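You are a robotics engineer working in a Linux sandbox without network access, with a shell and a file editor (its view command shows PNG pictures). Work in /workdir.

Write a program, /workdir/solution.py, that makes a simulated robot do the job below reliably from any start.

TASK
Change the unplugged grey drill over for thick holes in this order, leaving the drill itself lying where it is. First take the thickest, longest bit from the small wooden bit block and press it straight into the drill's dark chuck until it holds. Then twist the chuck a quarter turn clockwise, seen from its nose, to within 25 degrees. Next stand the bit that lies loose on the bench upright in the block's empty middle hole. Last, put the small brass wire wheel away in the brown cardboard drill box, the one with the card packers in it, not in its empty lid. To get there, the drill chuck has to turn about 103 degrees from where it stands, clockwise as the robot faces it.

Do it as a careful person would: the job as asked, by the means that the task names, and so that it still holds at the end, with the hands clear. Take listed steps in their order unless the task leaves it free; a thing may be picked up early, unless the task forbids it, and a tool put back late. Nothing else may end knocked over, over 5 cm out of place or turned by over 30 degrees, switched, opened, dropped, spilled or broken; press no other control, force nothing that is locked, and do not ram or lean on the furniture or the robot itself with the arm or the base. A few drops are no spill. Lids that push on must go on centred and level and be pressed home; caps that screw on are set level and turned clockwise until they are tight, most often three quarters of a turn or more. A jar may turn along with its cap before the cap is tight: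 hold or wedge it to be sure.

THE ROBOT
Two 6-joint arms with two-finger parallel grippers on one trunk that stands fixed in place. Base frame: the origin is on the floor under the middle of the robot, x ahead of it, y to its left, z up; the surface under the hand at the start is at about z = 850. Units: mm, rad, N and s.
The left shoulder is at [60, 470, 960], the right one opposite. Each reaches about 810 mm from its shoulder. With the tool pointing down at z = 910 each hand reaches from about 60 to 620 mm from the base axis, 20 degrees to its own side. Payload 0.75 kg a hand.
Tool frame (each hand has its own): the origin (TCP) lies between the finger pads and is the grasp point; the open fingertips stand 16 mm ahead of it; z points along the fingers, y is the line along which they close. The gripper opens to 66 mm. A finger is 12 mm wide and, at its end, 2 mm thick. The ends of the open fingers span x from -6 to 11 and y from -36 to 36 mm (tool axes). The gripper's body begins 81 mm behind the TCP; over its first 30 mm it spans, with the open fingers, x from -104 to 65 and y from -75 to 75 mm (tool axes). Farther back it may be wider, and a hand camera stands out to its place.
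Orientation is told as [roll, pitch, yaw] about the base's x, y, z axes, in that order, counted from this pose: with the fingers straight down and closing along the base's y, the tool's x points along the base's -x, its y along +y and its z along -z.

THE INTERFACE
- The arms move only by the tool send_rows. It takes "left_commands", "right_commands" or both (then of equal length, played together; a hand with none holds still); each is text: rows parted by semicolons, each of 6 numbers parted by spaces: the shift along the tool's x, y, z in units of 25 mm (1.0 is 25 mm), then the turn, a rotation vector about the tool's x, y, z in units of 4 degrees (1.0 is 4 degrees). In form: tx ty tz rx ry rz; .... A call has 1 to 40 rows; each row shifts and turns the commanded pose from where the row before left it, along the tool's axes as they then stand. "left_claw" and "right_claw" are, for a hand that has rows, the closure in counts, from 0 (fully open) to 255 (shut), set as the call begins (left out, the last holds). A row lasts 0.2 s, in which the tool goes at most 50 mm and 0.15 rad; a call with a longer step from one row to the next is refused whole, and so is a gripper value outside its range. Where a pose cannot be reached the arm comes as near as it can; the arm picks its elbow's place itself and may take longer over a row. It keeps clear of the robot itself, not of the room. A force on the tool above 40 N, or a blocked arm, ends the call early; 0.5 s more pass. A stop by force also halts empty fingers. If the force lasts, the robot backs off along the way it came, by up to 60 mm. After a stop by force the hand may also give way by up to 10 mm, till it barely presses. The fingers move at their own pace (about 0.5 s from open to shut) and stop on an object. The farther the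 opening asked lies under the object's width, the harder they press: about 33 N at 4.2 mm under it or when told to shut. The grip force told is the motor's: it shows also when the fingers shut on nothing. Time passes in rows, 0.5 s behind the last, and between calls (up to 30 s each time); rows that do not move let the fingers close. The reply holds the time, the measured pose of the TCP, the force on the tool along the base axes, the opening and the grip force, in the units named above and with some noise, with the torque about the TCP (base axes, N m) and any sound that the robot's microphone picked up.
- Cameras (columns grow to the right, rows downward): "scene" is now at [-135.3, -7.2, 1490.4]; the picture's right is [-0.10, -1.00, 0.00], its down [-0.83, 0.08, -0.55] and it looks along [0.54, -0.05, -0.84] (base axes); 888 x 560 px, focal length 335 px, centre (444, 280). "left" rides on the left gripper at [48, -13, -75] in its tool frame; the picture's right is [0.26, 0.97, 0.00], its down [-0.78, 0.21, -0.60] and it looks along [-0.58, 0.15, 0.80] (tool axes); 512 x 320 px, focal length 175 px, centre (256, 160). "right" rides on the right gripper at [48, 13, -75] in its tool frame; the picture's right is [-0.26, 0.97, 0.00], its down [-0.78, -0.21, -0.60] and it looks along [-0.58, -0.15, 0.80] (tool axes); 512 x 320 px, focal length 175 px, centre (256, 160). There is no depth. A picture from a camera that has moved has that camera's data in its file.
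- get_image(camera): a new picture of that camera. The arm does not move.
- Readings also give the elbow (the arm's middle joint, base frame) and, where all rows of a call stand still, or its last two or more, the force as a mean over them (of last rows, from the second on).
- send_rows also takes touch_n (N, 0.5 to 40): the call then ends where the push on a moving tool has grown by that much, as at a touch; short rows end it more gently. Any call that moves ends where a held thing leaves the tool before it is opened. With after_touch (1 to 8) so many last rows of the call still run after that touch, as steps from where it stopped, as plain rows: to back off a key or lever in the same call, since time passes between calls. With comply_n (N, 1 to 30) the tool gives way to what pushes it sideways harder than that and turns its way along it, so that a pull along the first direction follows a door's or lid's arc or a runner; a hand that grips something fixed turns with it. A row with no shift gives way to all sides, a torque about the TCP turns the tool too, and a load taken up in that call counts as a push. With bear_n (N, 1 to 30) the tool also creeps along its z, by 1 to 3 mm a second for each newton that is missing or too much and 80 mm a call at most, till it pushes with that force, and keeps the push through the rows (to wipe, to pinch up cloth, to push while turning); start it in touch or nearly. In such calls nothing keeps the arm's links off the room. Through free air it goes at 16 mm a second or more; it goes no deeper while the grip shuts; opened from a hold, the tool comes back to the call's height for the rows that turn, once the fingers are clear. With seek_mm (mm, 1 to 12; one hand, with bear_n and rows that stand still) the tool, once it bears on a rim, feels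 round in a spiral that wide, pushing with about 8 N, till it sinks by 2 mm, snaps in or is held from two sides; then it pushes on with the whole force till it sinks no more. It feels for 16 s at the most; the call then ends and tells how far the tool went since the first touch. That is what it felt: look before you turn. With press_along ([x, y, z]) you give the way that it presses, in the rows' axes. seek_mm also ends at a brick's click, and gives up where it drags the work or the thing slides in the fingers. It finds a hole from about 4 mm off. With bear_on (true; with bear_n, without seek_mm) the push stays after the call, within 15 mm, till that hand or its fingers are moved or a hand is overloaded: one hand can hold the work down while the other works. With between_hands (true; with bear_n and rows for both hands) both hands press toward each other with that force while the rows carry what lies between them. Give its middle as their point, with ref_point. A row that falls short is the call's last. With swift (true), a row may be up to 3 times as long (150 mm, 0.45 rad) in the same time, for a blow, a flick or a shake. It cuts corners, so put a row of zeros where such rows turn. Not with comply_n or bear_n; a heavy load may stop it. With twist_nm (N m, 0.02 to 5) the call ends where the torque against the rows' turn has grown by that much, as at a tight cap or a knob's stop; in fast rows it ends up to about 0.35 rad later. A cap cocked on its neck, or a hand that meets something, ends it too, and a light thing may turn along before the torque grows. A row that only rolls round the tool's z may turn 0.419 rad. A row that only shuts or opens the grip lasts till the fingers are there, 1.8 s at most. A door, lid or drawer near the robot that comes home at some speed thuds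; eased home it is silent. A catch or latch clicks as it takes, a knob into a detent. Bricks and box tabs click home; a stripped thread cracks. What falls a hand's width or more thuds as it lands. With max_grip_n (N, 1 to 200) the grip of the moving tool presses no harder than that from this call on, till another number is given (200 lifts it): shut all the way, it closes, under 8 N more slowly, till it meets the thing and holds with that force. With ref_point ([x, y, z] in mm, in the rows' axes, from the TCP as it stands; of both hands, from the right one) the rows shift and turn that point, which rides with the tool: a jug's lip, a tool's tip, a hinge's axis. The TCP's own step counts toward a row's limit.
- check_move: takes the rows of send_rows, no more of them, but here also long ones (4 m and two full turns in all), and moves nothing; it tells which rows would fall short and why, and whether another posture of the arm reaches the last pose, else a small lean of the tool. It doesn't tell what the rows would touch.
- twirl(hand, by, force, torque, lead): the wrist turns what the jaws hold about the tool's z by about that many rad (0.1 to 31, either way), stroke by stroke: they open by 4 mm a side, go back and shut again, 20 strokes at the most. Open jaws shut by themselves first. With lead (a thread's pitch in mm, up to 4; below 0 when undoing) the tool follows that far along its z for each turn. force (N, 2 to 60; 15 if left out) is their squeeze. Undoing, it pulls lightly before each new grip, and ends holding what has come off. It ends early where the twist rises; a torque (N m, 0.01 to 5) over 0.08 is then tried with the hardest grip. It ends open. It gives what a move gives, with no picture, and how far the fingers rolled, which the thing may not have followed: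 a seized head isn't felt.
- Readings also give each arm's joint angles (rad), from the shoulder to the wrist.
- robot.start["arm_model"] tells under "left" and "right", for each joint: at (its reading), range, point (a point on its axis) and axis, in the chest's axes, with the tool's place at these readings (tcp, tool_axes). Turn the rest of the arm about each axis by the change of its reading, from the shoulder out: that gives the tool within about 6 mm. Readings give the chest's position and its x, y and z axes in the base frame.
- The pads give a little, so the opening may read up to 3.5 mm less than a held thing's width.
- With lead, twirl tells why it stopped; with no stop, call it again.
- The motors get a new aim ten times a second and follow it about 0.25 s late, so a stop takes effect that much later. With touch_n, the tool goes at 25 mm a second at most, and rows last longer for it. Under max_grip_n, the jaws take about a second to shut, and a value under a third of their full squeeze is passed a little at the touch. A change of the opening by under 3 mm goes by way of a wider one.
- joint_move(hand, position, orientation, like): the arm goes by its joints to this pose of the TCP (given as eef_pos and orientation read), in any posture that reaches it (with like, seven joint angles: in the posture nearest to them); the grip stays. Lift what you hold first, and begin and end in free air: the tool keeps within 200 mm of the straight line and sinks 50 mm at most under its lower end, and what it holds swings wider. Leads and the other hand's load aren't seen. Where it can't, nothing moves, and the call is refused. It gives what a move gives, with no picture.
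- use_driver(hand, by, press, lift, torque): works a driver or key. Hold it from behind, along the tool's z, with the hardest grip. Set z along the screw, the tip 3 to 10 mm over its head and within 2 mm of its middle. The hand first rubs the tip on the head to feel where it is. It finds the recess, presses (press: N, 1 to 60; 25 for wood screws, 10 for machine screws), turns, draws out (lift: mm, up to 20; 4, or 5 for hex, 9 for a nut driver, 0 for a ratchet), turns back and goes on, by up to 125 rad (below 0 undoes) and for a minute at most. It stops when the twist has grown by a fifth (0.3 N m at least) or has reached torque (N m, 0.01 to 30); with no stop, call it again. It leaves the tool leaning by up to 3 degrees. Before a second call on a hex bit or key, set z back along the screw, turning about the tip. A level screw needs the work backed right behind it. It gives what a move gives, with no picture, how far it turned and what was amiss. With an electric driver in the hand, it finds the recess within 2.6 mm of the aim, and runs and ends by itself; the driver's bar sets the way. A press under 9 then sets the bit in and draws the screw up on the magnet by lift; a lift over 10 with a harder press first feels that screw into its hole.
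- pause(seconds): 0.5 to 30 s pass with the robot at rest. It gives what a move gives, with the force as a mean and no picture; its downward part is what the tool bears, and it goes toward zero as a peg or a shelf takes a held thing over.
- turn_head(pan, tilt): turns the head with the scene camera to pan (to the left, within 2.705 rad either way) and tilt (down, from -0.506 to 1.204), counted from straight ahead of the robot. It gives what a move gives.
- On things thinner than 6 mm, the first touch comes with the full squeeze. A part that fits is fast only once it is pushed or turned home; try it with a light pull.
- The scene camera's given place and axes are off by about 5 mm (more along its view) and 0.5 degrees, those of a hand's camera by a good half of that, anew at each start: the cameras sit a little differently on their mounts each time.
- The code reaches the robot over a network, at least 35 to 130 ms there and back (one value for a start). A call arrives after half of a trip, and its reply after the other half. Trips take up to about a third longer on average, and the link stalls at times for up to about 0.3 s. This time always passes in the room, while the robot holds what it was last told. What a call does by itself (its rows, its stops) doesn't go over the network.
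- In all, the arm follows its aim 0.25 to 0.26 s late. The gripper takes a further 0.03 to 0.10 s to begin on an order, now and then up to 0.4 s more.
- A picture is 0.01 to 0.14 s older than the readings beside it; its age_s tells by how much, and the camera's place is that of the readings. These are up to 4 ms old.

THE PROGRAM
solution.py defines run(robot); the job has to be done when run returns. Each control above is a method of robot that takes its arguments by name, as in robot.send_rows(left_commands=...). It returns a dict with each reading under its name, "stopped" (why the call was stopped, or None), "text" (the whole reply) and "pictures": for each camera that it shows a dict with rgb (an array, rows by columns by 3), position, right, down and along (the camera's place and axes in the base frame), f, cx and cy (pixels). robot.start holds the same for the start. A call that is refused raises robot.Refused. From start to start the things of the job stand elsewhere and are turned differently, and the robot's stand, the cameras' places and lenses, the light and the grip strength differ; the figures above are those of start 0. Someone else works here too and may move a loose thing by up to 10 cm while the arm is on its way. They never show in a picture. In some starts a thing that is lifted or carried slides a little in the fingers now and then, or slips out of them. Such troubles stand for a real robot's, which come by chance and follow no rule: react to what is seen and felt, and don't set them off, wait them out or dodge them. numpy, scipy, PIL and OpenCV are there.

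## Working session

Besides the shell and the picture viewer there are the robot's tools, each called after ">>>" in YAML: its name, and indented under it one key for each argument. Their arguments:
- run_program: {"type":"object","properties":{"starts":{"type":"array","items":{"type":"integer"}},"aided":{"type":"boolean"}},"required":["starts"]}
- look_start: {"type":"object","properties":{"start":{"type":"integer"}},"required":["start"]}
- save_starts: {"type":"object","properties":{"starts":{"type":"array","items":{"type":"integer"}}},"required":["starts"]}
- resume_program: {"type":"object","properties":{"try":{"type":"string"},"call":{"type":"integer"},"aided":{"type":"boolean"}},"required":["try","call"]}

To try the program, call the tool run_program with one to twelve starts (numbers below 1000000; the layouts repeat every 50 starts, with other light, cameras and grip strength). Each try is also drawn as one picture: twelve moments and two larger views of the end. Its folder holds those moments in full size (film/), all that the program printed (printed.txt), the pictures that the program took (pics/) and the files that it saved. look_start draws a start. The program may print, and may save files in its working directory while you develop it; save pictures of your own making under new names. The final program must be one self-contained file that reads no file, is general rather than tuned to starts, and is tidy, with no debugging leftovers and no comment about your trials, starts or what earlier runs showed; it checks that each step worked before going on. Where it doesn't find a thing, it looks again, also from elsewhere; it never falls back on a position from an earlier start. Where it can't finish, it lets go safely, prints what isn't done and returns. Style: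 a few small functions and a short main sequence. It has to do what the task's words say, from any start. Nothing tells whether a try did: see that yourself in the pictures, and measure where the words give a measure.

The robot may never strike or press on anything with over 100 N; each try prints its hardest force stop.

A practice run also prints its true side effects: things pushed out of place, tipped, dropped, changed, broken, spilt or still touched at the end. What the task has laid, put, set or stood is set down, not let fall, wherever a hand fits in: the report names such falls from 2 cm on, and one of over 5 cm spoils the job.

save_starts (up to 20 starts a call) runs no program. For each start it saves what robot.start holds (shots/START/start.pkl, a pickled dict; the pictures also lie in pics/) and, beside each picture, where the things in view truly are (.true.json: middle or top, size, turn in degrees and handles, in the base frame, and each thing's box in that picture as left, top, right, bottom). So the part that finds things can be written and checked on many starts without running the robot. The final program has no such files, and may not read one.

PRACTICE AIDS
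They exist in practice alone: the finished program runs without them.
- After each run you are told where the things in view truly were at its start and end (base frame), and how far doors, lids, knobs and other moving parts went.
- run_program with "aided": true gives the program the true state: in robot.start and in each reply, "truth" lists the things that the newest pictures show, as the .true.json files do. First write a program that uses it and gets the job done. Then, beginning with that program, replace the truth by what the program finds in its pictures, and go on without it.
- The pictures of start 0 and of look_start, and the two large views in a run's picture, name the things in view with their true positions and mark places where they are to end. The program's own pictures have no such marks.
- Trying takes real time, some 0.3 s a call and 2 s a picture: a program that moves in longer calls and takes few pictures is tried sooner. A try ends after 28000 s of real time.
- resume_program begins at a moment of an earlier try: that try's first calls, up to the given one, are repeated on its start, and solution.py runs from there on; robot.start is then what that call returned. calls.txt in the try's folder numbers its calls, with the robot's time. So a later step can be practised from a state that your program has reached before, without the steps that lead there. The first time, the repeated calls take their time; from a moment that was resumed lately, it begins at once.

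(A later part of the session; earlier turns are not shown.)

>>> run_program:
  starts: [325,327,334,336,337,342,346,349,324,338]

```text
start 325: the program ran to its end; ended at 452 s after 291 calls; force stops 0; side effects: none; picture: runs/045_start325/film.png
truly, at the start (base frame, mm): drill chuck nose middle [367.0, 31.0, 883.0], turned 89.0 degrees; drill chuck middle [387.0, 31.0, 883.0], turned to 1.0 degrees (shut 0.0, open 360.0); medium drill bit middle [316.0, -180.0, 853.0], turned -90.0 degrees; bit block slot top [399.0, -318.0, 857.0], turned -134.0 degrees; wire wheel middle [350.0, 248.0, 874.0], turned -162.0 degrees; cardboard drill box top [619.0, 310.0, 853.0], turned -85.0 degrees; thin drill bit middle [428.0, -288.0, 899.0], turned -134.0 degrees; thick drill bit middle [370.0, -348.0, 911.0], turned -134.0 degrees; electric drill middle [494.0, 64.0, 877.0], turned -1.0 degrees; drill bit block middle [399.0, -318.0, 865.0], turned -134.0 degrees; drill trigger middle [525.0, 76.0, 874.0], slid to -0.0 (shut 0.0, open 7.0); grey drill cord middle [557.0, -176.0, 892.0]; drill plug middle [584.0, -100.0, 871.0], turned -90.0 degrees
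truly, at the end (base frame, mm): drill chuck nose middle [367.0, 31.0, 884.0], turned -91.0 degrees; drill chuck middle [387.0, 31.0, 884.0], turned to -102.2 degrees (shut 0.0, open 360.0); medium drill bit middle [402.0, -317.0, 905.0], turned 115.0 degrees; bit block slot top [401.0, -317.0, 857.0], turned -131.0 degrees; wire wheel middle [574.0, 336.0, 868.0], turned 121.0 degrees; cardboard drill box top [619.0, 311.0, 853.0], turned -85.0 degrees; cartridge fuse middle [384.0, -520.0, 857.0], turned -80.0 degrees; drill bit block middle [401.0, -317.0, 865.0], turned -131.0 degrees; cartridge fuse middle [384.0, -595.0, 857.0], turned -105.0 degrees; thin drill bit middle [429.0, -285.0, 899.0], turned -132.0 degrees; gate battery middle [495.0, -640.0, 897.0], turned -87.0 degrees; wood chip middle [543.0, -395.0, 852.0], turned -120.0 degrees; inner bench outlet switch middle [625.0, -595.0, 1033.0], turned to 0.0 degrees (shut 0.0, open 48.0); cardboard box lid middle [598.0, 565.0, 926.0], turned -85.0 degrees; timber batten middle [300.0, 820.0, 870.0], turned -88.0 degrees; grey drill cord middle [557.0, -176.0, 891.0]
truly, parts that move: drill chuck turns from 0 (shut) to 360 (open) degrees: 1 at the start, -102.2 to 1 on the way, -102.2 at the end; drill trigger slides from 0 (shut) to 7 (open) mm: -0 at the start, -0 to -0 on the way, -0 at the end; inner bench outlet switch turns from 0 (shut) to 48 (open) degrees: 0 at the start, 0 to 0 on the way, 0 at the end; blue charger black clamp lever turns from 0 (shut) to 28 (open) degrees: -0 at the start, -0 to -0 on the way, -0 at the end; multimeter dial turns from 0 (shut) to 180 (open) degrees: 0 at the start, 0 to 0 on the way, 0 at the end
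The job is done.

start 327: the program ran to its end; ended at 460 s after 304 calls; force stops 0; side effects: none; picture: runs/045_start327/film.png
truly, at the start (base frame, mm): drill chuck nose middle [367.0, -21.0, 883.0], turned 90.0 degrees; drill chuck middle [388.0, -21.0, 883.0], turned to 1.0 degrees (shut 0.0, open 360.0); medium drill bit middle [316.0, -230.0, 853.0], turned -90.0 degrees; bit block slot top [438.0, -262.0, 857.0], turned -151.0 degrees; wire wheel middle [286.0, 225.0, 874.0], turned 131.0 degrees; cardboard drill box top [619.0, 260.0, 853.0], turned -85.0 degrees; thick drill bit middle [401.0, -282.0, 911.0], turned -151.0 degrees; thin drill bit middle [475.0, -242.0, 899.0], turned -151.0 degrees; electric drill middle [494.0, 13.0, 877.0], turned 0.0 degrees; drill bit block middle [438.0, -262.0, 865.0], turned -151.0 degrees; drill trigger middle [525.0, 25.0, 874.0], slid to -0.0 (shut 0.0, open 7.0); grey drill cord middle [551.0, -231.0, 894.0]; drill plug middle [584.0, -149.0, 871.0], turned -89.0 degrees
truly, at the end (base frame, mm): drill chuck nose middle [370.0, -25.0, 884.0], turned -89.0 degrees; drill chuck middle [391.0, -25.0, 884.0], turned to -92.4 degrees (shut 0.0, open 360.0); medium drill bit middle [439.0, -262.0, 905.0], turned 95.0 degrees; bit block slot top [439.0, -262.0, 857.0], turned -151.0 degrees; wire wheel middle [559.0, 281.0, 868.0], turned -87.0 degrees; cardboard drill box top [619.0, 260.0, 853.0], turned -85.0 degrees; cartridge fuse middle [384.0, -570.0, 857.0], turned -80.0 degrees; cartridge fuse middle [384.0, -645.0, 857.0], turned -105.0 degrees; drill bit block middle [439.0, -262.0, 865.0], turned -151.0 degrees; thin drill bit middle [476.0, -242.0, 899.0], turned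 -151.0 degrees; wood chip middle [543.0, -445.0, 852.0], turned -120.0 degrees; gate battery middle [495.0, -690.0, 897.0], turned -87.0 degrees; timber batten middle [300.0, 770.0, 870.0], turned -88.0 degrees; cardboard box lid middle [598.0, 515.0, 926.0], turned -85.0 degrees; grey drill cord middle [551.0, -230.0, 894.0]; inner bench outlet switch middle [625.0, -645.0, 1033.0], turned to 0.0 degrees (shut 0.0, open 48.0)
truly, parts that move: drill chuck turns from 0 (shut) to 360 (open) degrees: 1 at the start, -92.4 to 1.2 on the way, -92.4 at the end; drill trigger slides from 0 (shut) to 7 (open) mm: -0 at the start, -0 to -0 on the way, -0 at the end; inner bench outlet switch turns from 0 (shut) to 48 (open) degrees: 0 at the start, 0 to 0 on the way, 0 at the end; blue charger black clamp lever turns from 0 (shut) to 28 (open) degrees: -0 at the start, -0 to -0 on the way, -0 at the end; multimeter dial turns from 0 (shut) to 180 (open) degrees: 0 at the start, 0 to 0 on the way, 0 at the end; charge rate knob turns from 0 (shut) to 120 (open) degrees: 60 at the start, 60 to 60 on the way, 60 at the end
The job is done.

start 334: the program ran to its end; ended at 435 s after 281 calls; force stops 0; side effects: none; picture: runs/045_start334/film.png
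truly, at the start (base frame, mm): drill chuck nose middle [367.0, -19.0, 883.0], turned 89.0 degrees; drill chuck middle [387.0, -19.0, 883.0], turned to 1.1 degrees (shut 0.0, open 360.0); medium drill bit middle [316.0, -230.0, 853.0], turned -90.0 degrees; bit block slot top [360.0, -360.0, 857.0], turned -120.0 degrees; wire wheel middle [375.0, 230.0, 874.0], turned -86.0 degrees; cardboard drill box top [619.0, 260.0, 853.0], turned -85.0 degrees; thick drill bit middle [339.0, -396.0, 911.0], turned -120.0 degrees; drill bit block middle [360.0, -360.0, 865.0], turned -120.0 degrees; grey drill cord middle [541.0, -216.0, 896.0]; electric drill middle [494.0, 14.0, 877.0], turned -1.0 degrees; drill trigger middle [525.0, 26.0, 874.0], slid to -0.0 (shut 0.0, open 7.0); drill plug middle [584.0, -150.0, 871.0], turned -90.0 degrees; wood chip middle [543.0, -445.0, 852.0], turned -120.0 degrees
truly, at the end (base frame, mm): drill chuck nose middle [367.0, -21.0, 884.0], turned -90.0 degrees; drill chuck middle [387.0, -21.0, 884.0], turned to -92.1 degrees (shut 0.0, open 360.0); medium drill bit middle [362.0, -358.0, 905.0], turned 158.0 degrees; bit block slot top [362.0, -358.0, 857.0], turned -120.0 degrees; wire wheel middle [616.0, 256.0, 867.0], turned -158.0 degrees; cardboard drill box top [619.0, 260.0, 853.0], turned -85.0 degrees; thin drill bit middle [384.0, -321.0, 899.0], turned -120.0 degrees; drill bit block middle [362.0, -358.0, 865.0], turned -120.0 degrees; cartridge fuse middle [384.0, -570.0, 857.0], turned -80.0 degrees; cartridge fuse middle [384.0, -645.0, 857.0], turned -105.0 degrees; wood chip middle [543.0, -445.0, 852.0], turned -120.0 degrees; gate battery middle [495.0, -690.0, 897.0], turned -87.0 degrees; timber batten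 middle [300.0, 770.0, 870.0], turned -88.0 degrees; cardboard box lid middle [598.0, 515.0, 926.0], turned -85.0 degrees; grey drill cord middle [541.0, -216.0, 896.0]; inner bench outlet switch middle [625.0, -645.0, 1033.0], turned to 0.0 degrees (shut 0.0, open 48.0)
truly, parts that move: drill chuck turns from 0 (shut) to 360 (open) degrees: 1.1 at the start, -92.1 to 1.3 on the way, -92.1 at the end; drill trigger slides from 0 (shut) to 7 (open) mm: -0 at the start, -0 to -0 on the way, -0 at the end; inner bench outlet switch turns from 0 (shut) to 48 (open) degrees: 0 at the start, 0 to 0 on the way, 0 at the end; start key slides from 0 (shut) to 2 (open) mm: -0 at the start, -0 to -0 on the way, -0 at the end; multimeter dial turns from 0 (shut) to 180 (open) degrees: 0 at the start, 0 to 0 on the way, 0 at the end; blue charger black clamp lever turns from 0 (shut) to 28 (open) degrees: -0 at the start, -0 to -0 on the way, -0 at the end
The job is done.

start 336: the program ran to its end; ended at 470 s after 287 calls; force stops 0; side effects: none; picture: runs/045_start336/film.png
truly, at the start (base frame, mm): drill chuck nose middle [367.0, -20.0, 883.0], turned 90.0 degrees; drill chuck middle [387.0, -20.0, 883.0], turned to 1.2 degrees (shut 0.0, open 360.0); medium drill bit middle [316.0, -230.0, 853.0], turned -90.0 degrees; bit block slot top [417.0, -318.0, 857.0], turned -135.0 degrees; wire wheel middle [442.0, 281.0, 874.0], turned -78.0 degrees; cardboard drill box top [619.0, 260.0, 853.0], turned -85.0 degrees; thick drill bit middle [387.0, -348.0, 911.0], turned -135.0 degrees; thin drill bit middle [447.0, -288.0, 899.0], turned -135.0 degrees; electric drill middle [494.0, 14.0, 877.0], turned 0.0 degrees; drill trigger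 middle [525.0, 26.0, 874.0], slid to -0.0 (shut 0.0, open 7.0); drill bit block middle [417.0, -318.0, 865.0], turned -135.0 degrees; grey drill cord middle [544.0, -224.0, 896.0]; drill plug middle [584.0, -150.0, 871.0], turned -89.0 degrees; cardboard drill box middle [619.0, 260.0, 887.0], turned -85.0 degrees
truly, at the end (base frame, mm): drill chuck nose middle [367.0, -18.0, 884.0], turned -91.0 degrees; drill chuck middle [388.0, -19.0, 884.0], turned to -87.9 degrees (shut 0.0, open 360.0); medium drill bit middle [417.0, -319.0, 905.0], turned 159.0 degrees; bit block slot top [418.0, -319.0, 857.0], turned -133.0 degrees; wire wheel middle [561.0, 281.0, 868.0], turned -95.0 degrees; cardboard drill box top [619.0, 261.0, 853.0], turned -85.0 degrees; cartridge fuse middle [384.0, -570.0, 857.0], turned -80.0 degrees; drill bit block middle [418.0, -319.0, 865.0], turned -133.0 degrees; thin drill bit middle [447.0, -288.0, 899.0], turned -133.0 degrees; cartridge fuse middle [384.0, -645.0, 857.0], turned -105.0 degrees; wood chip middle [543.0, -445.0, 852.0], turned -120.0 degrees; gate battery middle [495.0, -690.0, 897.0], turned -87.0 degrees; timber batten middle [300.0, 770.0, 870.0], turned -88.0 degrees; cardboard box lid middle [598.0, 515.0, 926.0], turned -85.0 degrees; grey drill cord middle [544.0, -224.0, 896.0]; inner bench outlet switch middle [625.0, -645.0, 1033.0], turned to 0.0 degrees (shut 0.0, open 48.0)
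truly, parts that move: drill chuck turns from 0 (shut) to 360 (open) degrees: 1.2 at the start, -88 to 1.7 on the way, -87.9 at the end; drill trigger slides from 0 (shut) to 7 (open) mm: -0 at the start, -0 to -0 on the way, -0 at the end; inner bench outlet switch turns from 0 (shut) to 48 (open) degrees: 0 at the start, 0 to 0 on the way, 0 at the end; blue charger black clamp lever turns from 0 (shut) to 28 (open) degrees: -0 at the start, -0 to -0 on the way, -0 at the end; multimeter dial turns from 0 (shut) to 180 (open) degrees: 0 at the start, 0 to 0 on the way, 0 at the end; blue charger red clamp lever turns from 0 (shut) to 28 (open) degrees: -0 at the start, -0 to -0 on the way, -0 at the end
The job is done.

start 337: the program ran to its end; ended at 479 s after 303 calls; force stops 0; side effects: none; picture: runs/045_start337/film.png
truly, at the start (base frame, mm): drill chuck nose middle [417.0, 30.0, 883.0], turned 90.0 degrees; drill chuck middle [437.0, 30.0, 883.0], turned to 1.1 degrees (shut 0.0, open 360.0); medium drill bit middle [366.0, -180.0, 853.0], turned -90.0 degrees; bit block slot top [498.0, -323.0, 857.0], turned 14.0 degrees; wire wheel middle [466.0, 344.0, 874.0], turned -150.0 degrees; cardboard drill box top [669.0, 310.0, 853.0], turned -85.0 degrees; thin drill bit middle [457.0, -333.0, 899.0], turned 14.0 degrees; grey drill cord middle [577.0, -153.0, 902.0]; electric drill middle [544.0, 64.0, 877.0], turned 0.0 degrees; thick drill bit middle [538.0, -313.0, 911.0], turned 15.0 degrees; drill bit block middle [498.0, -323.0, 865.0], turned 14.0 degrees; drill trigger middle [575.0, 76.0, 874.0], slid to -0.0 (shut 0.0, open 7.0); drill plug middle [634.0, -100.0, 871.0], turned -90.0 degrees
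truly, at the end (base frame, mm): drill chuck nose middle [417.0, 33.0, 884.0], turned -91.0 degrees; drill chuck middle [438.0, 32.0, 884.0], turned to -92.5 degrees (shut 0.0, open 360.0); medium drill bit middle [500.0, -324.0, 905.0], turned 157.0 degrees; bit block slot top [499.0, -324.0, 857.0], turned 14.0 degrees; wire wheel middle [656.0, 358.0, 868.0], turned 177.0 degrees; cardboard drill box top [669.0, 310.0, 853.0], turned -85.0 degrees; cartridge fuse middle [434.0, -520.0, 857.0], turned -80.0 degrees; thin drill bit middle [459.0, -335.0, 899.0], turned 14.0 degrees; cartridge fuse middle [434.0, -595.0, 857.0], turned -105.0 degrees; drill bit block middle [499.0, -324.0, 865.0], turned 14.0 degrees; gate battery middle [545.0, -640.0, 897.0], turned -87.0 degrees; wood chip middle [593.0, -395.0, 852.0], turned -120.0 degrees; timber batten middle [350.0, 820.0, 870.0], turned -88.0 degrees
truly, parts that move: drill chuck turns from 0 (shut) to 360 (open) degrees: 1.1 at the start, -92.5 to 3.5 on the way, -92.5 at the end; drill trigger slides from 0 (shut) to 7 (open) mm: -0 at the start, -0 to -0 on the way, -0 at the end; inner bench outlet switch turns from 0 (shut) to 48 (open) degrees: 0 at the start, 0 to 0 on the way, 0 at the end; blue charger black clamp lever turns from 0 (shut) to 28 (open) degrees: -0 at the start, -0 to -0 on the way, -0 at the end; blue charger red clamp lever turns from 0 (shut) to 28 (open) degrees: -0 at the start, -0 to -0 on the way, -0 at the end; multimeter dial turns from 0 (shut) to 180 (open) degrees: 0 at the start, 0 to 0 on the way, 0 at the end
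The job is done.

start 342: the program ran to its end; ended at 456 s after 288 calls; force stops 0; side effects: none; picture: runs/045_start342/film.png
truly, at the start (base frame, mm): drill chuck nose middle [367.0, -19.0, 883.0], turned 89.0 degrees; drill chuck middle [387.0, -19.0, 883.0], turned to 1.1 degrees (shut 0.0, open 360.0); medium drill bit middle [316.0, -230.0, 853.0], turned -90.0 degrees; bit block slot top [337.0, -319.0, 857.0], turned -155.0 degrees; wire wheel middle [414.0, 164.0, 874.0], turned -96.0 degrees; cardboard drill box top [619.0, 260.0, 853.0], turned -85.0 degrees; thick drill bit middle [299.0, -337.0, 911.0], turned -155.0 degrees; thin drill bit middle [375.0, -301.0, 899.0], turned -154.0 degrees; drill bit block middle [337.0, -319.0, 865.0], turned -155.0 degrees; grey drill cord middle [541.0, -216.0, 896.0]; electric drill middle [494.0, 14.0, 877.0], turned -1.0 degrees; drill trigger middle [525.0, 26.0, 874.0], slid to -0.0 (shut 0.0, open 7.0); drill plug middle [584.0, -150.0, 871.0], turned -90.0 degrees; wood chip middle [543.0, -445.0, 852.0], turned -120.0 degrees
truly, at the end (base frame, mm): drill chuck nose middle [367.0, -19.0, 884.0], turned -91.0 degrees; drill chuck middle [388.0, -19.0, 884.0], turned to -86.8 degrees (shut 0.0, open 360.0); medium drill bit middle [339.0, -316.0, 905.0], turned 64.0 degrees; bit block slot top [338.0, -316.0, 857.0], turned -155.0 degrees; wire wheel middle [605.0, 291.0, 868.0], turned -174.0 degrees; cardboard drill box top [619.0, 260.0, 853.0], turned -85.0 degrees; drill bit block middle [338.0, -316.0, 865.0], turned -155.0 degrees; thin drill bit middle [377.0, -298.0, 899.0], turned -155.0 degrees; cartridge fuse middle [384.0, -570.0, 857.0], turned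 -80.0 degrees; cartridge fuse middle [384.0, -645.0, 857.0], turned -105.0 degrees; wood chip middle [543.0, -445.0, 852.0], turned -120.0 degrees; timber batten middle [300.0, 770.0, 870.0], turned -88.0 degrees; gate battery middle [495.0, -690.0, 897.0], turned -87.0 degrees; cardboard box lid middle [598.0, 515.0, 926.0], turned -85.0 degrees; grey drill cord middle [541.0, -216.0, 896.0]; inner bench outlet switch middle [625.0, -645.0, 1033.0], turned to 0.0 degrees (shut 0.0, open 48.0)
truly, parts that move: drill chuck turns from 0 (shut) to 360 (open) degrees: 1.1 at the start, -86.9 to 7.1 on the way, -86.8 at the end; drill trigger slides from 0 (shut) to 7 (open) mm: -0 at the start, -0 to -0 on the way, -0 at the end; inner bench outlet switch turns from 0 (shut) to 48 (open) degrees: 0 at the start, 0 to 0 on the way, 0 at the end; blue charger black clamp lever turns from 0 (shut) to 28 (open) degrees: -0 at the start, -0 to -0 on the way, -0 at the end; multimeter dial turns from 0 (shut) to 180 (open) degrees: 0 at the start, 0 to 0 on the way, 0 at the end
The job is done.

start 346: the program ran to its end; ended at 522 s after 315 calls; force stops 0; side effects: none; picture: runs/045_start346/film.png
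truly, at the start (base frame, mm): drill chuck nose middle [367.0, 31.0, 883.0], turned 89.0 degrees; drill chuck middle [387.0, 31.0, 883.0], turned to 1.1 degrees (shut 0.0, open 360.0); medium drill bit middle [316.0, -180.0, 853.0], turned -90.0 degrees; bit block slot top [454.0, -270.0, 857.0], turned 54.0 degrees; wire wheel middle [341.0, 232.0, 874.0], turned -174.0 degrees; cardboard drill box top [619.0, 310.0, 853.0], turned -85.0 degrees; thick drill bit middle [479.0, -236.0, 911.0], turned 54.0 degrees; thin drill bit middle [429.0, -304.0, 899.0], turned 54.0 degrees; drill bit block middle [454.0, -270.0, 865.0], turned 54.0 degrees; grey drill cord middle [546.0, -171.0, 899.0]; electric drill middle [494.0, 64.0, 877.0], turned -1.0 degrees; drill trigger middle [525.0, 77.0, 874.0], slid to -0.0 (shut 0.0, open 7.0); drill plug middle [584.0, -100.0, 871.0], turned -89.0 degrees; wood chip middle [543.0, -395.0, 852.0], turned -120.0 degrees; cartridge fuse middle [384.0, -520.0, 857.0], turned -80.0 degrees
truly, at the end (base frame, mm): drill chuck nose middle [367.0, 32.0, 884.0], turned -91.0 degrees; drill chuck middle [388.0, 32.0, 884.0], turned to -99.7 degrees (shut 0.0, open 360.0); medium drill bit middle [454.0, -266.0, 905.0], turned 59.0 degrees; bit block slot top [454.0, -266.0, 857.0], turned 55.0 degrees; wire wheel middle [573.0, 335.0, 868.0], turned -103.0 degrees; cardboard drill box top [619.0, 310.0, 853.0], turned -85.0 degrees; cartridge fuse middle [384.0, -520.0, 857.0], turned -80.0 degrees; cartridge fuse middle [384.0, -595.0, 857.0], turned -105.0 degrees; thin drill bit middle [430.0, -300.0, 899.0], turned 55.0 degrees; drill bit block middle [454.0, -266.0, 865.0], turned 55.0 degrees; gate battery middle [495.0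, -640.0, 897.0], turned -87.0 degrees; wood chip middle [543.0, -395.0, 852.0], turned -120.0 degrees; inner bench outlet switch middle [625.0, -595.0, 1033.0], turned to 0.0 degrees (shut 0.0, open 48.0); cardboard box lid middle [598.0, 565.0, 926.0], turned -85.0 degrees; timber batten middle [300.0, 820.0, 870.0], turned -88.0 degrees; cardboard drill box middle [619.0, 310.0, 887.0], turned -85.0 degrees
truly, parts that move: drill chuck turns from 0 (shut) to 360 (open) degrees: 1.1 at the start, -99.7 to 1.1 on the way, -99.7 at the end; drill trigger slides from 0 (shut) to 7 (open) mm: -0 at the start, -0 to -0 on the way, -0 at the end; inner bench outlet switch turns from 0 (shut) to 48 (open) degrees: 0 at the start, 0 to 0 on the way, 0 at the end; blue charger black clamp lever turns from 0 (shut) to 28 (open) degrees: -0 at the start, -0 to -0 on the way, -0 at the end; multimeter dial turns from 0 (shut) to 180 (open) degrees: 0 at the start, 0 to 0 on the way, 0 at the end; blue charger red clamp lever turns from 0 (shut) to 28 (open) degrees: -0 at the start, -0 to -0 on the way, -0 at the end; charge rate knob turns from 0 (shut) to 120 (open) degrees: 60 at the start, 60 to 60 on the way, 60 at the end
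The job is done.

start 349: the program ran to its end; ended at 473 s after 290 calls; force stops 0; side effects: none; picture: runs/045_start349/film.png
truly, at the start (base frame, mm): drill chuck nose middle [367.0, -19.0, 883.0], turned 89.0 degrees; drill chuck middle [387.0, -20.0, 883.0], turned to 1.2 degrees (shut 0.0, open 360.0); medium drill bit middle [316.0, -230.0, 853.0], turned -90.0 degrees; bit block slot top [418.0, -358.0, 857.0], turned 132.0 degrees; wire wheel middle [371.0, 271.0, 874.0], turned -97.0 degrees; cardboard drill box top [619.0, 260.0, 853.0], turned -85.0 degrees; thick drill bit middle [390.0, -327.0, 911.0], turned 132.0 degrees; electric drill middle [494.0, 14.0, 877.0], turned -1.0 degrees; drill trigger middle [525.0, 26.0, 874.0], slid to -0.0 (shut 0.0, open 7.0); grey drill cord middle [541.0, -218.0, 896.0]; drill bit block middle [418.0, -358.0, 865.0], turned 132.0 degrees; thin drill bit middle [446.0, -389.0, 899.0], turned 132.0 degrees; drill plug middle [584.0, -150.0, 871.0], turned -90.0 degrees
truly, at the end (base frame, mm): drill chuck nose middle [367.0, -18.0, 884.0], turned -91.0 degrees; drill chuck middle [388.0, -18.0, 884.0], turned to -94.5 degrees (shut 0.0, open 360.0); medium drill bit middle [414.0, -359.0, 905.0], turned -8.0 degrees; bit block slot top [414.0, -359.0, 857.0], turned 132.0 degrees; wire wheel middle [605.0, 299.0, 868.0], turned -157.0 degrees; cardboard drill box top [619.0, 260.0, 853.0], turned -85.0 degrees; thin drill bit middle [442.0, -390.0, 899.0], turned 132.0 degrees; cartridge fuse middle [384.0, -570.0, 857.0], turned -80.0 degrees; drill bit block middle [414.0, -359.0, 865.0], turned 132.0 degrees; cartridge fuse middle [384.0, -645.0, 857.0], turned -105.0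 degrees; wood chip middle [543.0, -445.0, 852.0], turned -120.0 degrees; timber batten middle [300.0, 770.0, 870.0], turned -88.0 degrees; gate battery middle [495.0, -690.0, 897.0], turned -87.0 degrees; cardboard box lid middle [598.0, 515.0, 926.0], turned -85.0 degrees; grey drill cord middle [541.0, -217.0, 895.0]; inner bench outlet switch middle [625.0, -645.0, 1033.0], turned to 0.0 degrees (shut 0.0, open 48.0)
truly, parts that move: drill chuck turns from 0 (shut) to 360 (open) degrees: 1.2 at the start, -94.5 to 1.2 on the way, -94.5 at the end; drill trigger slides from 0 (shut) to 7 (open) mm: -0 at the start, -0 to -0 on the way, -0 at the end; inner bench outlet switch turns from 0 (shut) to 48 (open) degrees: 0 at the start, 0 to 0 on the way, 0 at the end; blue charger black clamp lever turns from 0 (shut) to 28 (open) degrees: -0 at the start, -0 to -0 on the way, -0 at the end; multimeter dial turns from 0 (shut) to 180 (open) degrees: 0 at the start, 0 to 0 on the way, 0 at the end; charge rate knob turns from 0 (shut) to 120 (open) degrees: 60 at the start, 60 to 60 on the way, 60 at the end
The job is done.

start 324: the program ran to its end; ended at 622 s after 418 calls; force stops 0; side effects: bit tipped; picture: runs/045_start324/film.png
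truly, at the start (base frame, mm): drill chuck nose middle [355.0, -66.0, 874.0], turned 92.0 degrees; drill chuck middle [374.0, -73.0, 877.0], turned to 12.8 degrees (shut 0.0, open 360.0); medium drill bit middle [316.0, -280.0, 853.0], turned -90.0 degrees; bit block slot top [462.0, -232.0, 857.0], turned 106.0 degrees; wire wheel middle [451.0, 176.0, 874.0], turned -57.0 degrees; cardboard drill box top [619.0, 210.0, 853.0], turned -85.0 degrees; thick drill bit middle [450.0, -192.0, 911.0], turned 106.0 degrees; thin drill bit middle [474.0, -272.0, 899.0], turned 106.0 degrees; drill bit block middle [462.0, -232.0, 865.0], turned 106.0 degrees; electric drill middle [485.0, -79.0, 892.0], turned -21.0 degrees; drill trigger middle [518.0, -78.0, 896.0], slid to -0.0 (shut 0.0, open 7.0); grey drill cord middle [547.0, -80.0, 911.0]; drill plug middle [567.0, -214.0, 872.0], turned -102.0 degrees; cardboard drill box middle [619.0, 210.0, 887.0], turned -85.0 degrees
truly, at the end (base frame, mm): drill chuck nose middle [377.0, -74.0, 875.0], turned -108.0 degrees; drill chuck middle [396.0, -80.0, 877.0], turned to -84.2 degrees (shut 0.0, open 360.0); medium drill bit middle [461.0, -235.0, 905.0], turned 36.0 degrees; bit block slot top [461.0, -235.0, 857.0], turned 106.0 degrees; wire wheel middle [603.0, 244.0, 868.0], turned 114.0 degrees; cardboard drill box top [619.0, 210.0, 853.0], turned -85.0 degrees; cartridge fuse middle [384.0, -620.0, 857.0], turned -80.0 degrees; thin drill bit middle [472.0, -276.0, 899.0], turned 106.0 degrees; timber batten middle [300.0, 720.0, 870.0], turned -88.0 degrees; cartridge fuse middle [384.0, -695.0, 857.0], turned -105.0 degrees; drill bit block middle [461.0, -235.0, 865.0], turned 106.0 degrees; wood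 chip middle [543.0, -495.0, 852.0], turned -120.0 degrees; cardboard box lid middle [598.0, 465.0, 926.0], turned -85.0 degrees; marked pine block middle [490.0, 700.0, 867.0], turned -86.0 degrees; gate battery middle [495.0, -740.0, 897.0], turned -87.0 degrees
truly, parts that move: drill chuck turns from 0 (shut) to 360 (open) degrees: 12.8 at the start, -84.3 to 14.2 on the way, -84.2 at the end; drill trigger slides from 0 (shut) to 7 (open) mm: -0 at the start, -0 to 2.2 on the way, -0 at the end; blue charger black clamp lever turns from 0 (shut) to 28 (open) degrees: -0 at the start, -0 to -0 on the way, -0 at the end; multimeter dial turns from 0 (shut) to 180 (open) degrees: 0 at the start, 0 to 0 on the way, 0 at the end; start key slides from 0 (shut) to 2 (open) mm: -0 at the start, -0 to -0 on the way, -0 at the end; charge rate knob turns from 0 (shut) to 120 (open) degrees: 60 at the start, 60 to 60 on the way, 60 at the end; cream charger switch turns from 0 (shut) to 48 (open) degrees: 0 at the start, 0 to 0 on the way, 0 at the end
Trying to press the thick bit into the chuck: the thick bit does not go home in the chuck
The job is done.

start 338: the program ran to its end; ended at 912 s after 548 calls; force stops 0; side effects: none; picture: runs/045_start338/film.png
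truly, at the start (base frame, mm): drill chuck nose middle [355.0, -16.0, 874.0], turned 92.0 degrees; drill chuck middle [374.0, -23.0, 877.0], turned to 12.8 degrees (shut 0.0, open 360.0); medium drill bit middle [316.0, -230.0, 853.0], turned -90.0 degrees; bit block slot top [466.0, -225.0, 857.0], turned 7.0 degrees; wire wheel middle [319.0, 152.0, 874.0], turned 110.0 degrees; cardboard drill box top [619.0, 260.0, 853.0], turned -85.0 degrees; thin drill bit middle [424.0, -230.0, 899.0], turned 7.0 degrees; thick drill bit middle [508.0, -220.0, 911.0], turned 7.0 degrees; drill bit block middle [466.0, -225.0, 865.0], turned 7.0 degrees; electric drill middle [485.0, -29.0, 892.0], turned -21.0 degrees; drill trigger middle [518.0, -28.0, 896.0], slid to -0.0 (shut 0.0, open 7.0); grey drill cord middle [547.0, -30.0, 911.0]; drill plug middle [567.0, -164.0, 872.0], turned -102.0 degrees; wood chip middle [543.0, -445.0, 852.0], turned -120.0 degrees
truly, at the end (base frame, mm): drill chuck nose middle [352.0, -23.0, 877.0], turned -107.0 degrees; drill chuck middle [371.0, -29.0, 878.0], turned to -90.0 degrees (shut 0.0, open 360.0); medium drill bit middle [467.0, -227.0, 905.0], turned 135.0 degrees; bit block slot top [467.0, -228.0, 857.0], turned 7.0 degrees; wire wheel middle [603.0, 301.0, 868.0], turned 90.0 degrees; cardboard drill box top [619.0, 260.0, 853.0], turned -85.0 degrees; cartridge fuse middle [384.0, -570.0, 857.0], turned -80.0 degrees; cartridge fuse middle [384.0, -645.0, 857.0], turned -105.0 degrees; thin drill bit middle [425.0, -233.0, 899.0], turned 7.0 degrees; wood chip middle [543.0, -445.0, 852.0], turned -120.0 degrees; drill bit block middle [467.0, -228.0, 865.0], turned 7.0 degrees; timber batten middle [300.0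, 770.0, 870.0], turned -88.0 degrees; gate battery middle [495.0, -690.0, 897.0], turned -87.0 degrees; cardboard box lid middle [598.0, 515.0, 926.0], turned -85.0 degrees; inner bench outlet switch middle [625.0, -645.0, 1033.0], turned to 0.0 degrees (shut 0.0, open 48.0); marked pine block middle [490.0, 750.0, 867.0], turned -86.0 degrees
truly, parts that move: drill chuck turns from 0 (shut) to 360 (open) degrees: 12.8 at the start, -90.2 to 14.1 on the way, -90 at the end; drill trigger slides from 0 (shut) to 7 (open) mm: -0 at the start, -0 to 4.9 on the way, -0 at the end; inner bench outlet switch turns from 0 (shut) to 48 (open) degrees: 0 at the start, 0 to 0 on the way, 0 at the end; blue charger black clamp lever turns from 0 (shut) to 28 (open) degrees: -0 at the start, -0 to -0 on the way, -0 at the end; start key slides from 0 (shut) to 2 (open) mm: -0 at the start, -0 to -0 on the way, -0 at the end; multimeter dial turns from 0 (shut) to 180 (open) degrees: 0 at the start, 0 to 0 on the way, 0 at the end; rate key slides from 0 (shut) to 2 (open) mm: -0 at the start, -0 to -0 on the way, -0 at the end; charge rate knob turns from 0 (shut) to 120 (open) degrees: 60 at the start, 60 to 60 on the way, 60 at the end
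Trying to press the thick bit into the chuck: the thick bit does not go home in the chuck
Trying to press the thick bit into the chuck: the thick bit does not find the chuck's mouth
Trying to stand the loose bit in the block's middle hole: the loose bit sat too near the ends of the fingers
The job is done.
```

View /workdir/runs/045_start324/film.png

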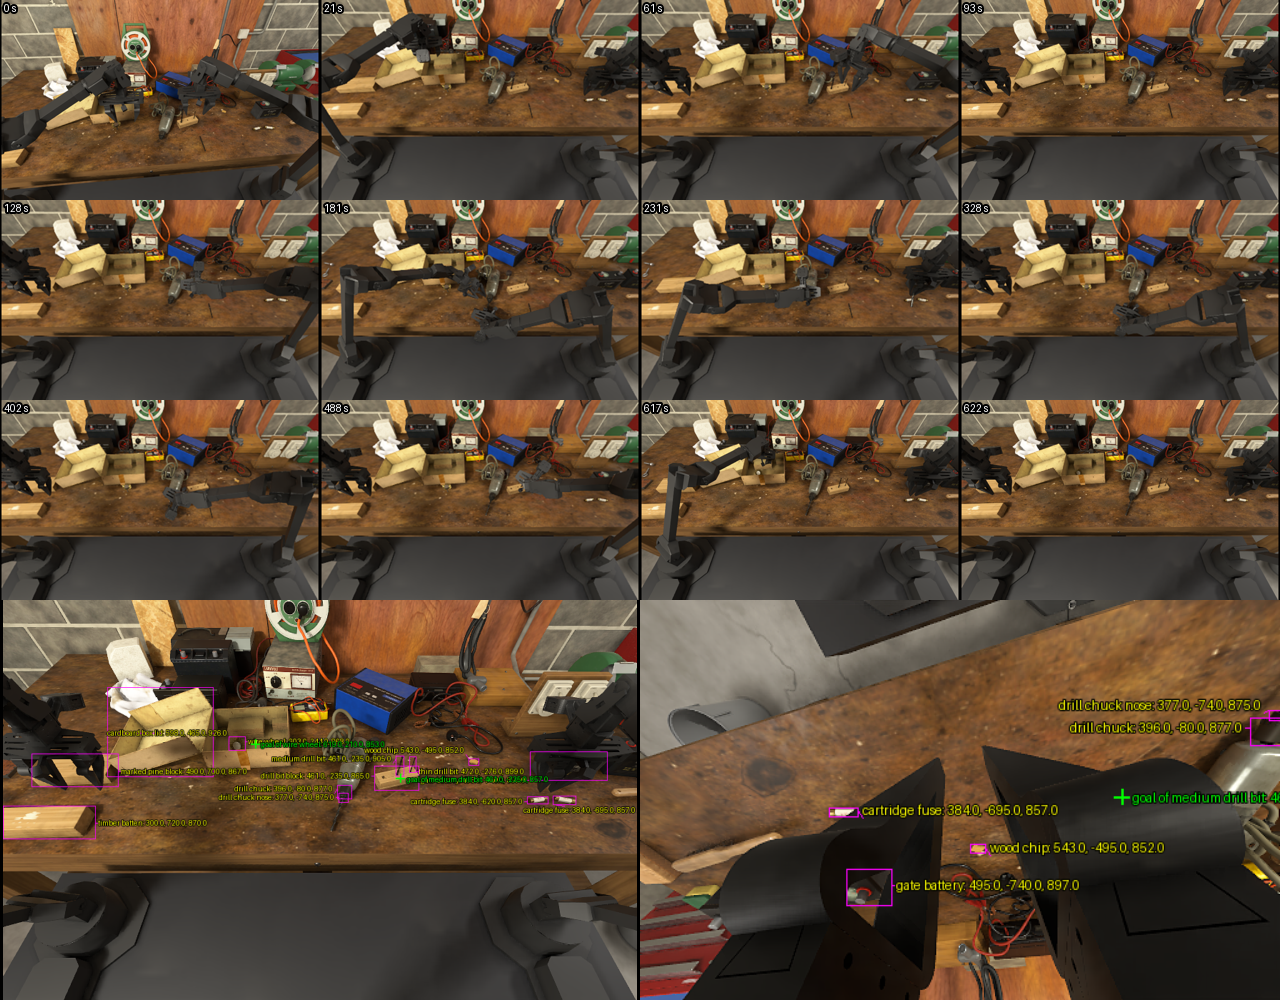

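```bash
cd /workdir; ls runs/045_start324 runs/045_start324/film; cat runs/045_start324/printed.txt; ls runs/045_start324/pics | grep -v json | tr '\n' ' '; sed -n 60,260p runs/045_start324/calls.txt | cut -c1-90 | head -20; grep -n "snap\|heard\|click" runs/045_start324/calls.txt | cut -c1-200
```

```text
runs/045_start324:
calls.txt
film
film.png
pics
printed.txt
solution.py

runs/045_start324/film:
00_0s.png
01_21s.png
02_61s.png
03_93s.png
04_128s.png
05_181s.png
06_231s.png
07_328s.png
08_402s.png
09_488s.png
10_617s.png
11_622s.png
Trying to press the thick bit into the chuck: the thick bit does not go home in the chuck
The job is done.
000_left.png 000_right.png 000_scene.png 007_scene.png 010_left.png 014_left.png 018_left.png 021_left.png 025_left.png 029_left.png 032_left.png 037_right.png 041_right.png 045_right.png 048_right.png 052_right.png 056_right.png 059_right.png 062_scene.png 063_scene.png 066_right.png 070_right.png 073_right.png 079_right.png 091_left.png 094_left.png 101_right.png 104_left.png 105_right.png 106_left.png 109_right.png 110_left.png 119_right.png 120_left.png 124_right.png 125_left.png 132_right.png 133_left.png 135_right.png 136_left.png 139_right.png 140_left.png 143_right.png 144_left.png 147_right.png 148_left.png 151_right.png 152_left.png 155_right.png 156_left.png 159_right.png 160_left.png 165_left.png 168_left.png 174_left.png 178_left.png 184_left.png 199_left.png 202_left.png 208_right.png 212_left.png 213_right.png 214_left.png 216_right.png 217_left.png 225_right.png 226_left.png 228_right.png 229_left.png 232_right.png 233_left.png 236_right.png 237_left.png 241_right.png 242_left.png 245_right.png 246_left.png 249_right.png 250_left.png 253_right.png 254_left.png 256_right.png 257_left.png 259_right.png 260_left.png 262_right.png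 263_left.png 265_right.png 266_left.png 268_right.png 269_left.png 271_right.png 272_left.png 277_left.png 280_left.png 287_right.png 290_right.png 291_scene.png 295_right.png 308_right.png 319_right.png 330_right.png 333_right.png 334_scene.png 337_right.png 340_right.png 344_right.png 356_right.png 359_left.png 362_left.png 367_right.png 370_right.png 380_right.png 401_right.png 404_right.png 406_scene.png 409_left.png 412_left.png 415_left.png 418_left.png 422_left.png 429_scene.png 431_left.png 438_left.png 441_left.png 444_left.png 447_left.png 451_left.png 454_left.png 455_scene.png 458_scene.png 60 109.2 s pause
61 109.3 s get_image
62 112.7 s send_rows
63 120.9 s send_rows
64 122.0 s pause
65 122.0 s get_image
66 124.3 s send_rows
67 125.2 s joint_move
68 126.0 s joint_move
69 126.8 s joint_move
70 127.6 s joint_move
71 129.0 s send_rows
72 131.6 s send_rows
73 135.7 s send_rows
74 136.8 s pause
75 136.9 s get_image
76 138.8 s send_rows
77 139.9 s pause
78 140.0 s get_image
79 145.0 s send_rows
```

```bash
cd /workdir; python3 - <<'EOF'
import cv2,numpy as np
d='runs/045_start324/pics/'
n=['226_left','246_left','257_left','272_left','277_left','280_left','287_right','290_right','333_right']
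ims=[]
for k in n:
    im=cv2.imread(d+k+'.png'); 
    im=cv2.resize(im[0:200,96:416],None,fx=2,fy=2,interpolation=cv2.INTER_CUBIC)
    cv2.putText(im,k,(5,20),0,0.7,(0,255,255),2); ims.append(im)
cv2.imwrite('view/a.png',np.vstack([np.hstack(ims[i:i+3]) for i in (0,3,6)]))
EOF
sed -n 195,250p runs/045_start324/calls.txt | tr '\n' ';'
```

```text
195 289.0 s get_image;196 289.0 s get_image;197 290.3 s send_rows;198 290.4 s get_image;199 290.5 s get_image;200 291.6 s send_rows;201 291.7 s get_image;202 291.8 s get_image;203 293.0 s send_rows;204 293.1 s get_image;205 293.2 s get_image;206 294.3 s send_rows;207 294.4 s get_image;208 294.5 s get_image;209 295.6 s send_rows;210 295.7 s get_image;211 295.8 s get_image;212 297.0 s send_rows;213 297.0 s get_image;214 297.1 s get_image;215 298.2 s joint_move;216 298.3 s get_image;217 298.4 s get_image;218 299.4 s joint_move;219 299.5 s get_image;220 299.6 s get_image;221 300.7 s joint_move;222 300.8 s get_image;223 300.9 s get_image;224 301.9 s joint_move;225 302.0 s get_image;226 302.1 s get_image;227 303.1 s joint_move;228 303.2 s get_image;229 303.3 s get_image;230 304.5 s joint_move;231 304.6 s get_image;232 304.6 s get_image;233 305.7 s send_rows;234 309.5 s send_rows;235 310.6 s pause;236 310.6 s get_image;237 319.7 s send_rows;238 320.8 s pause;239 320.9 s get_image;240 323.0 s send_rows;241 328.1 s send_rows;242 330.3 s send_rows;243 333.1 s send_rows;244 334.1 s pause;245 334.2 s get_image;246 339.2 s send_rows;247 340.2 s pause;248 340.3 s get_image;249 341.3 s get_image;250 344.7 s send_rows;
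```

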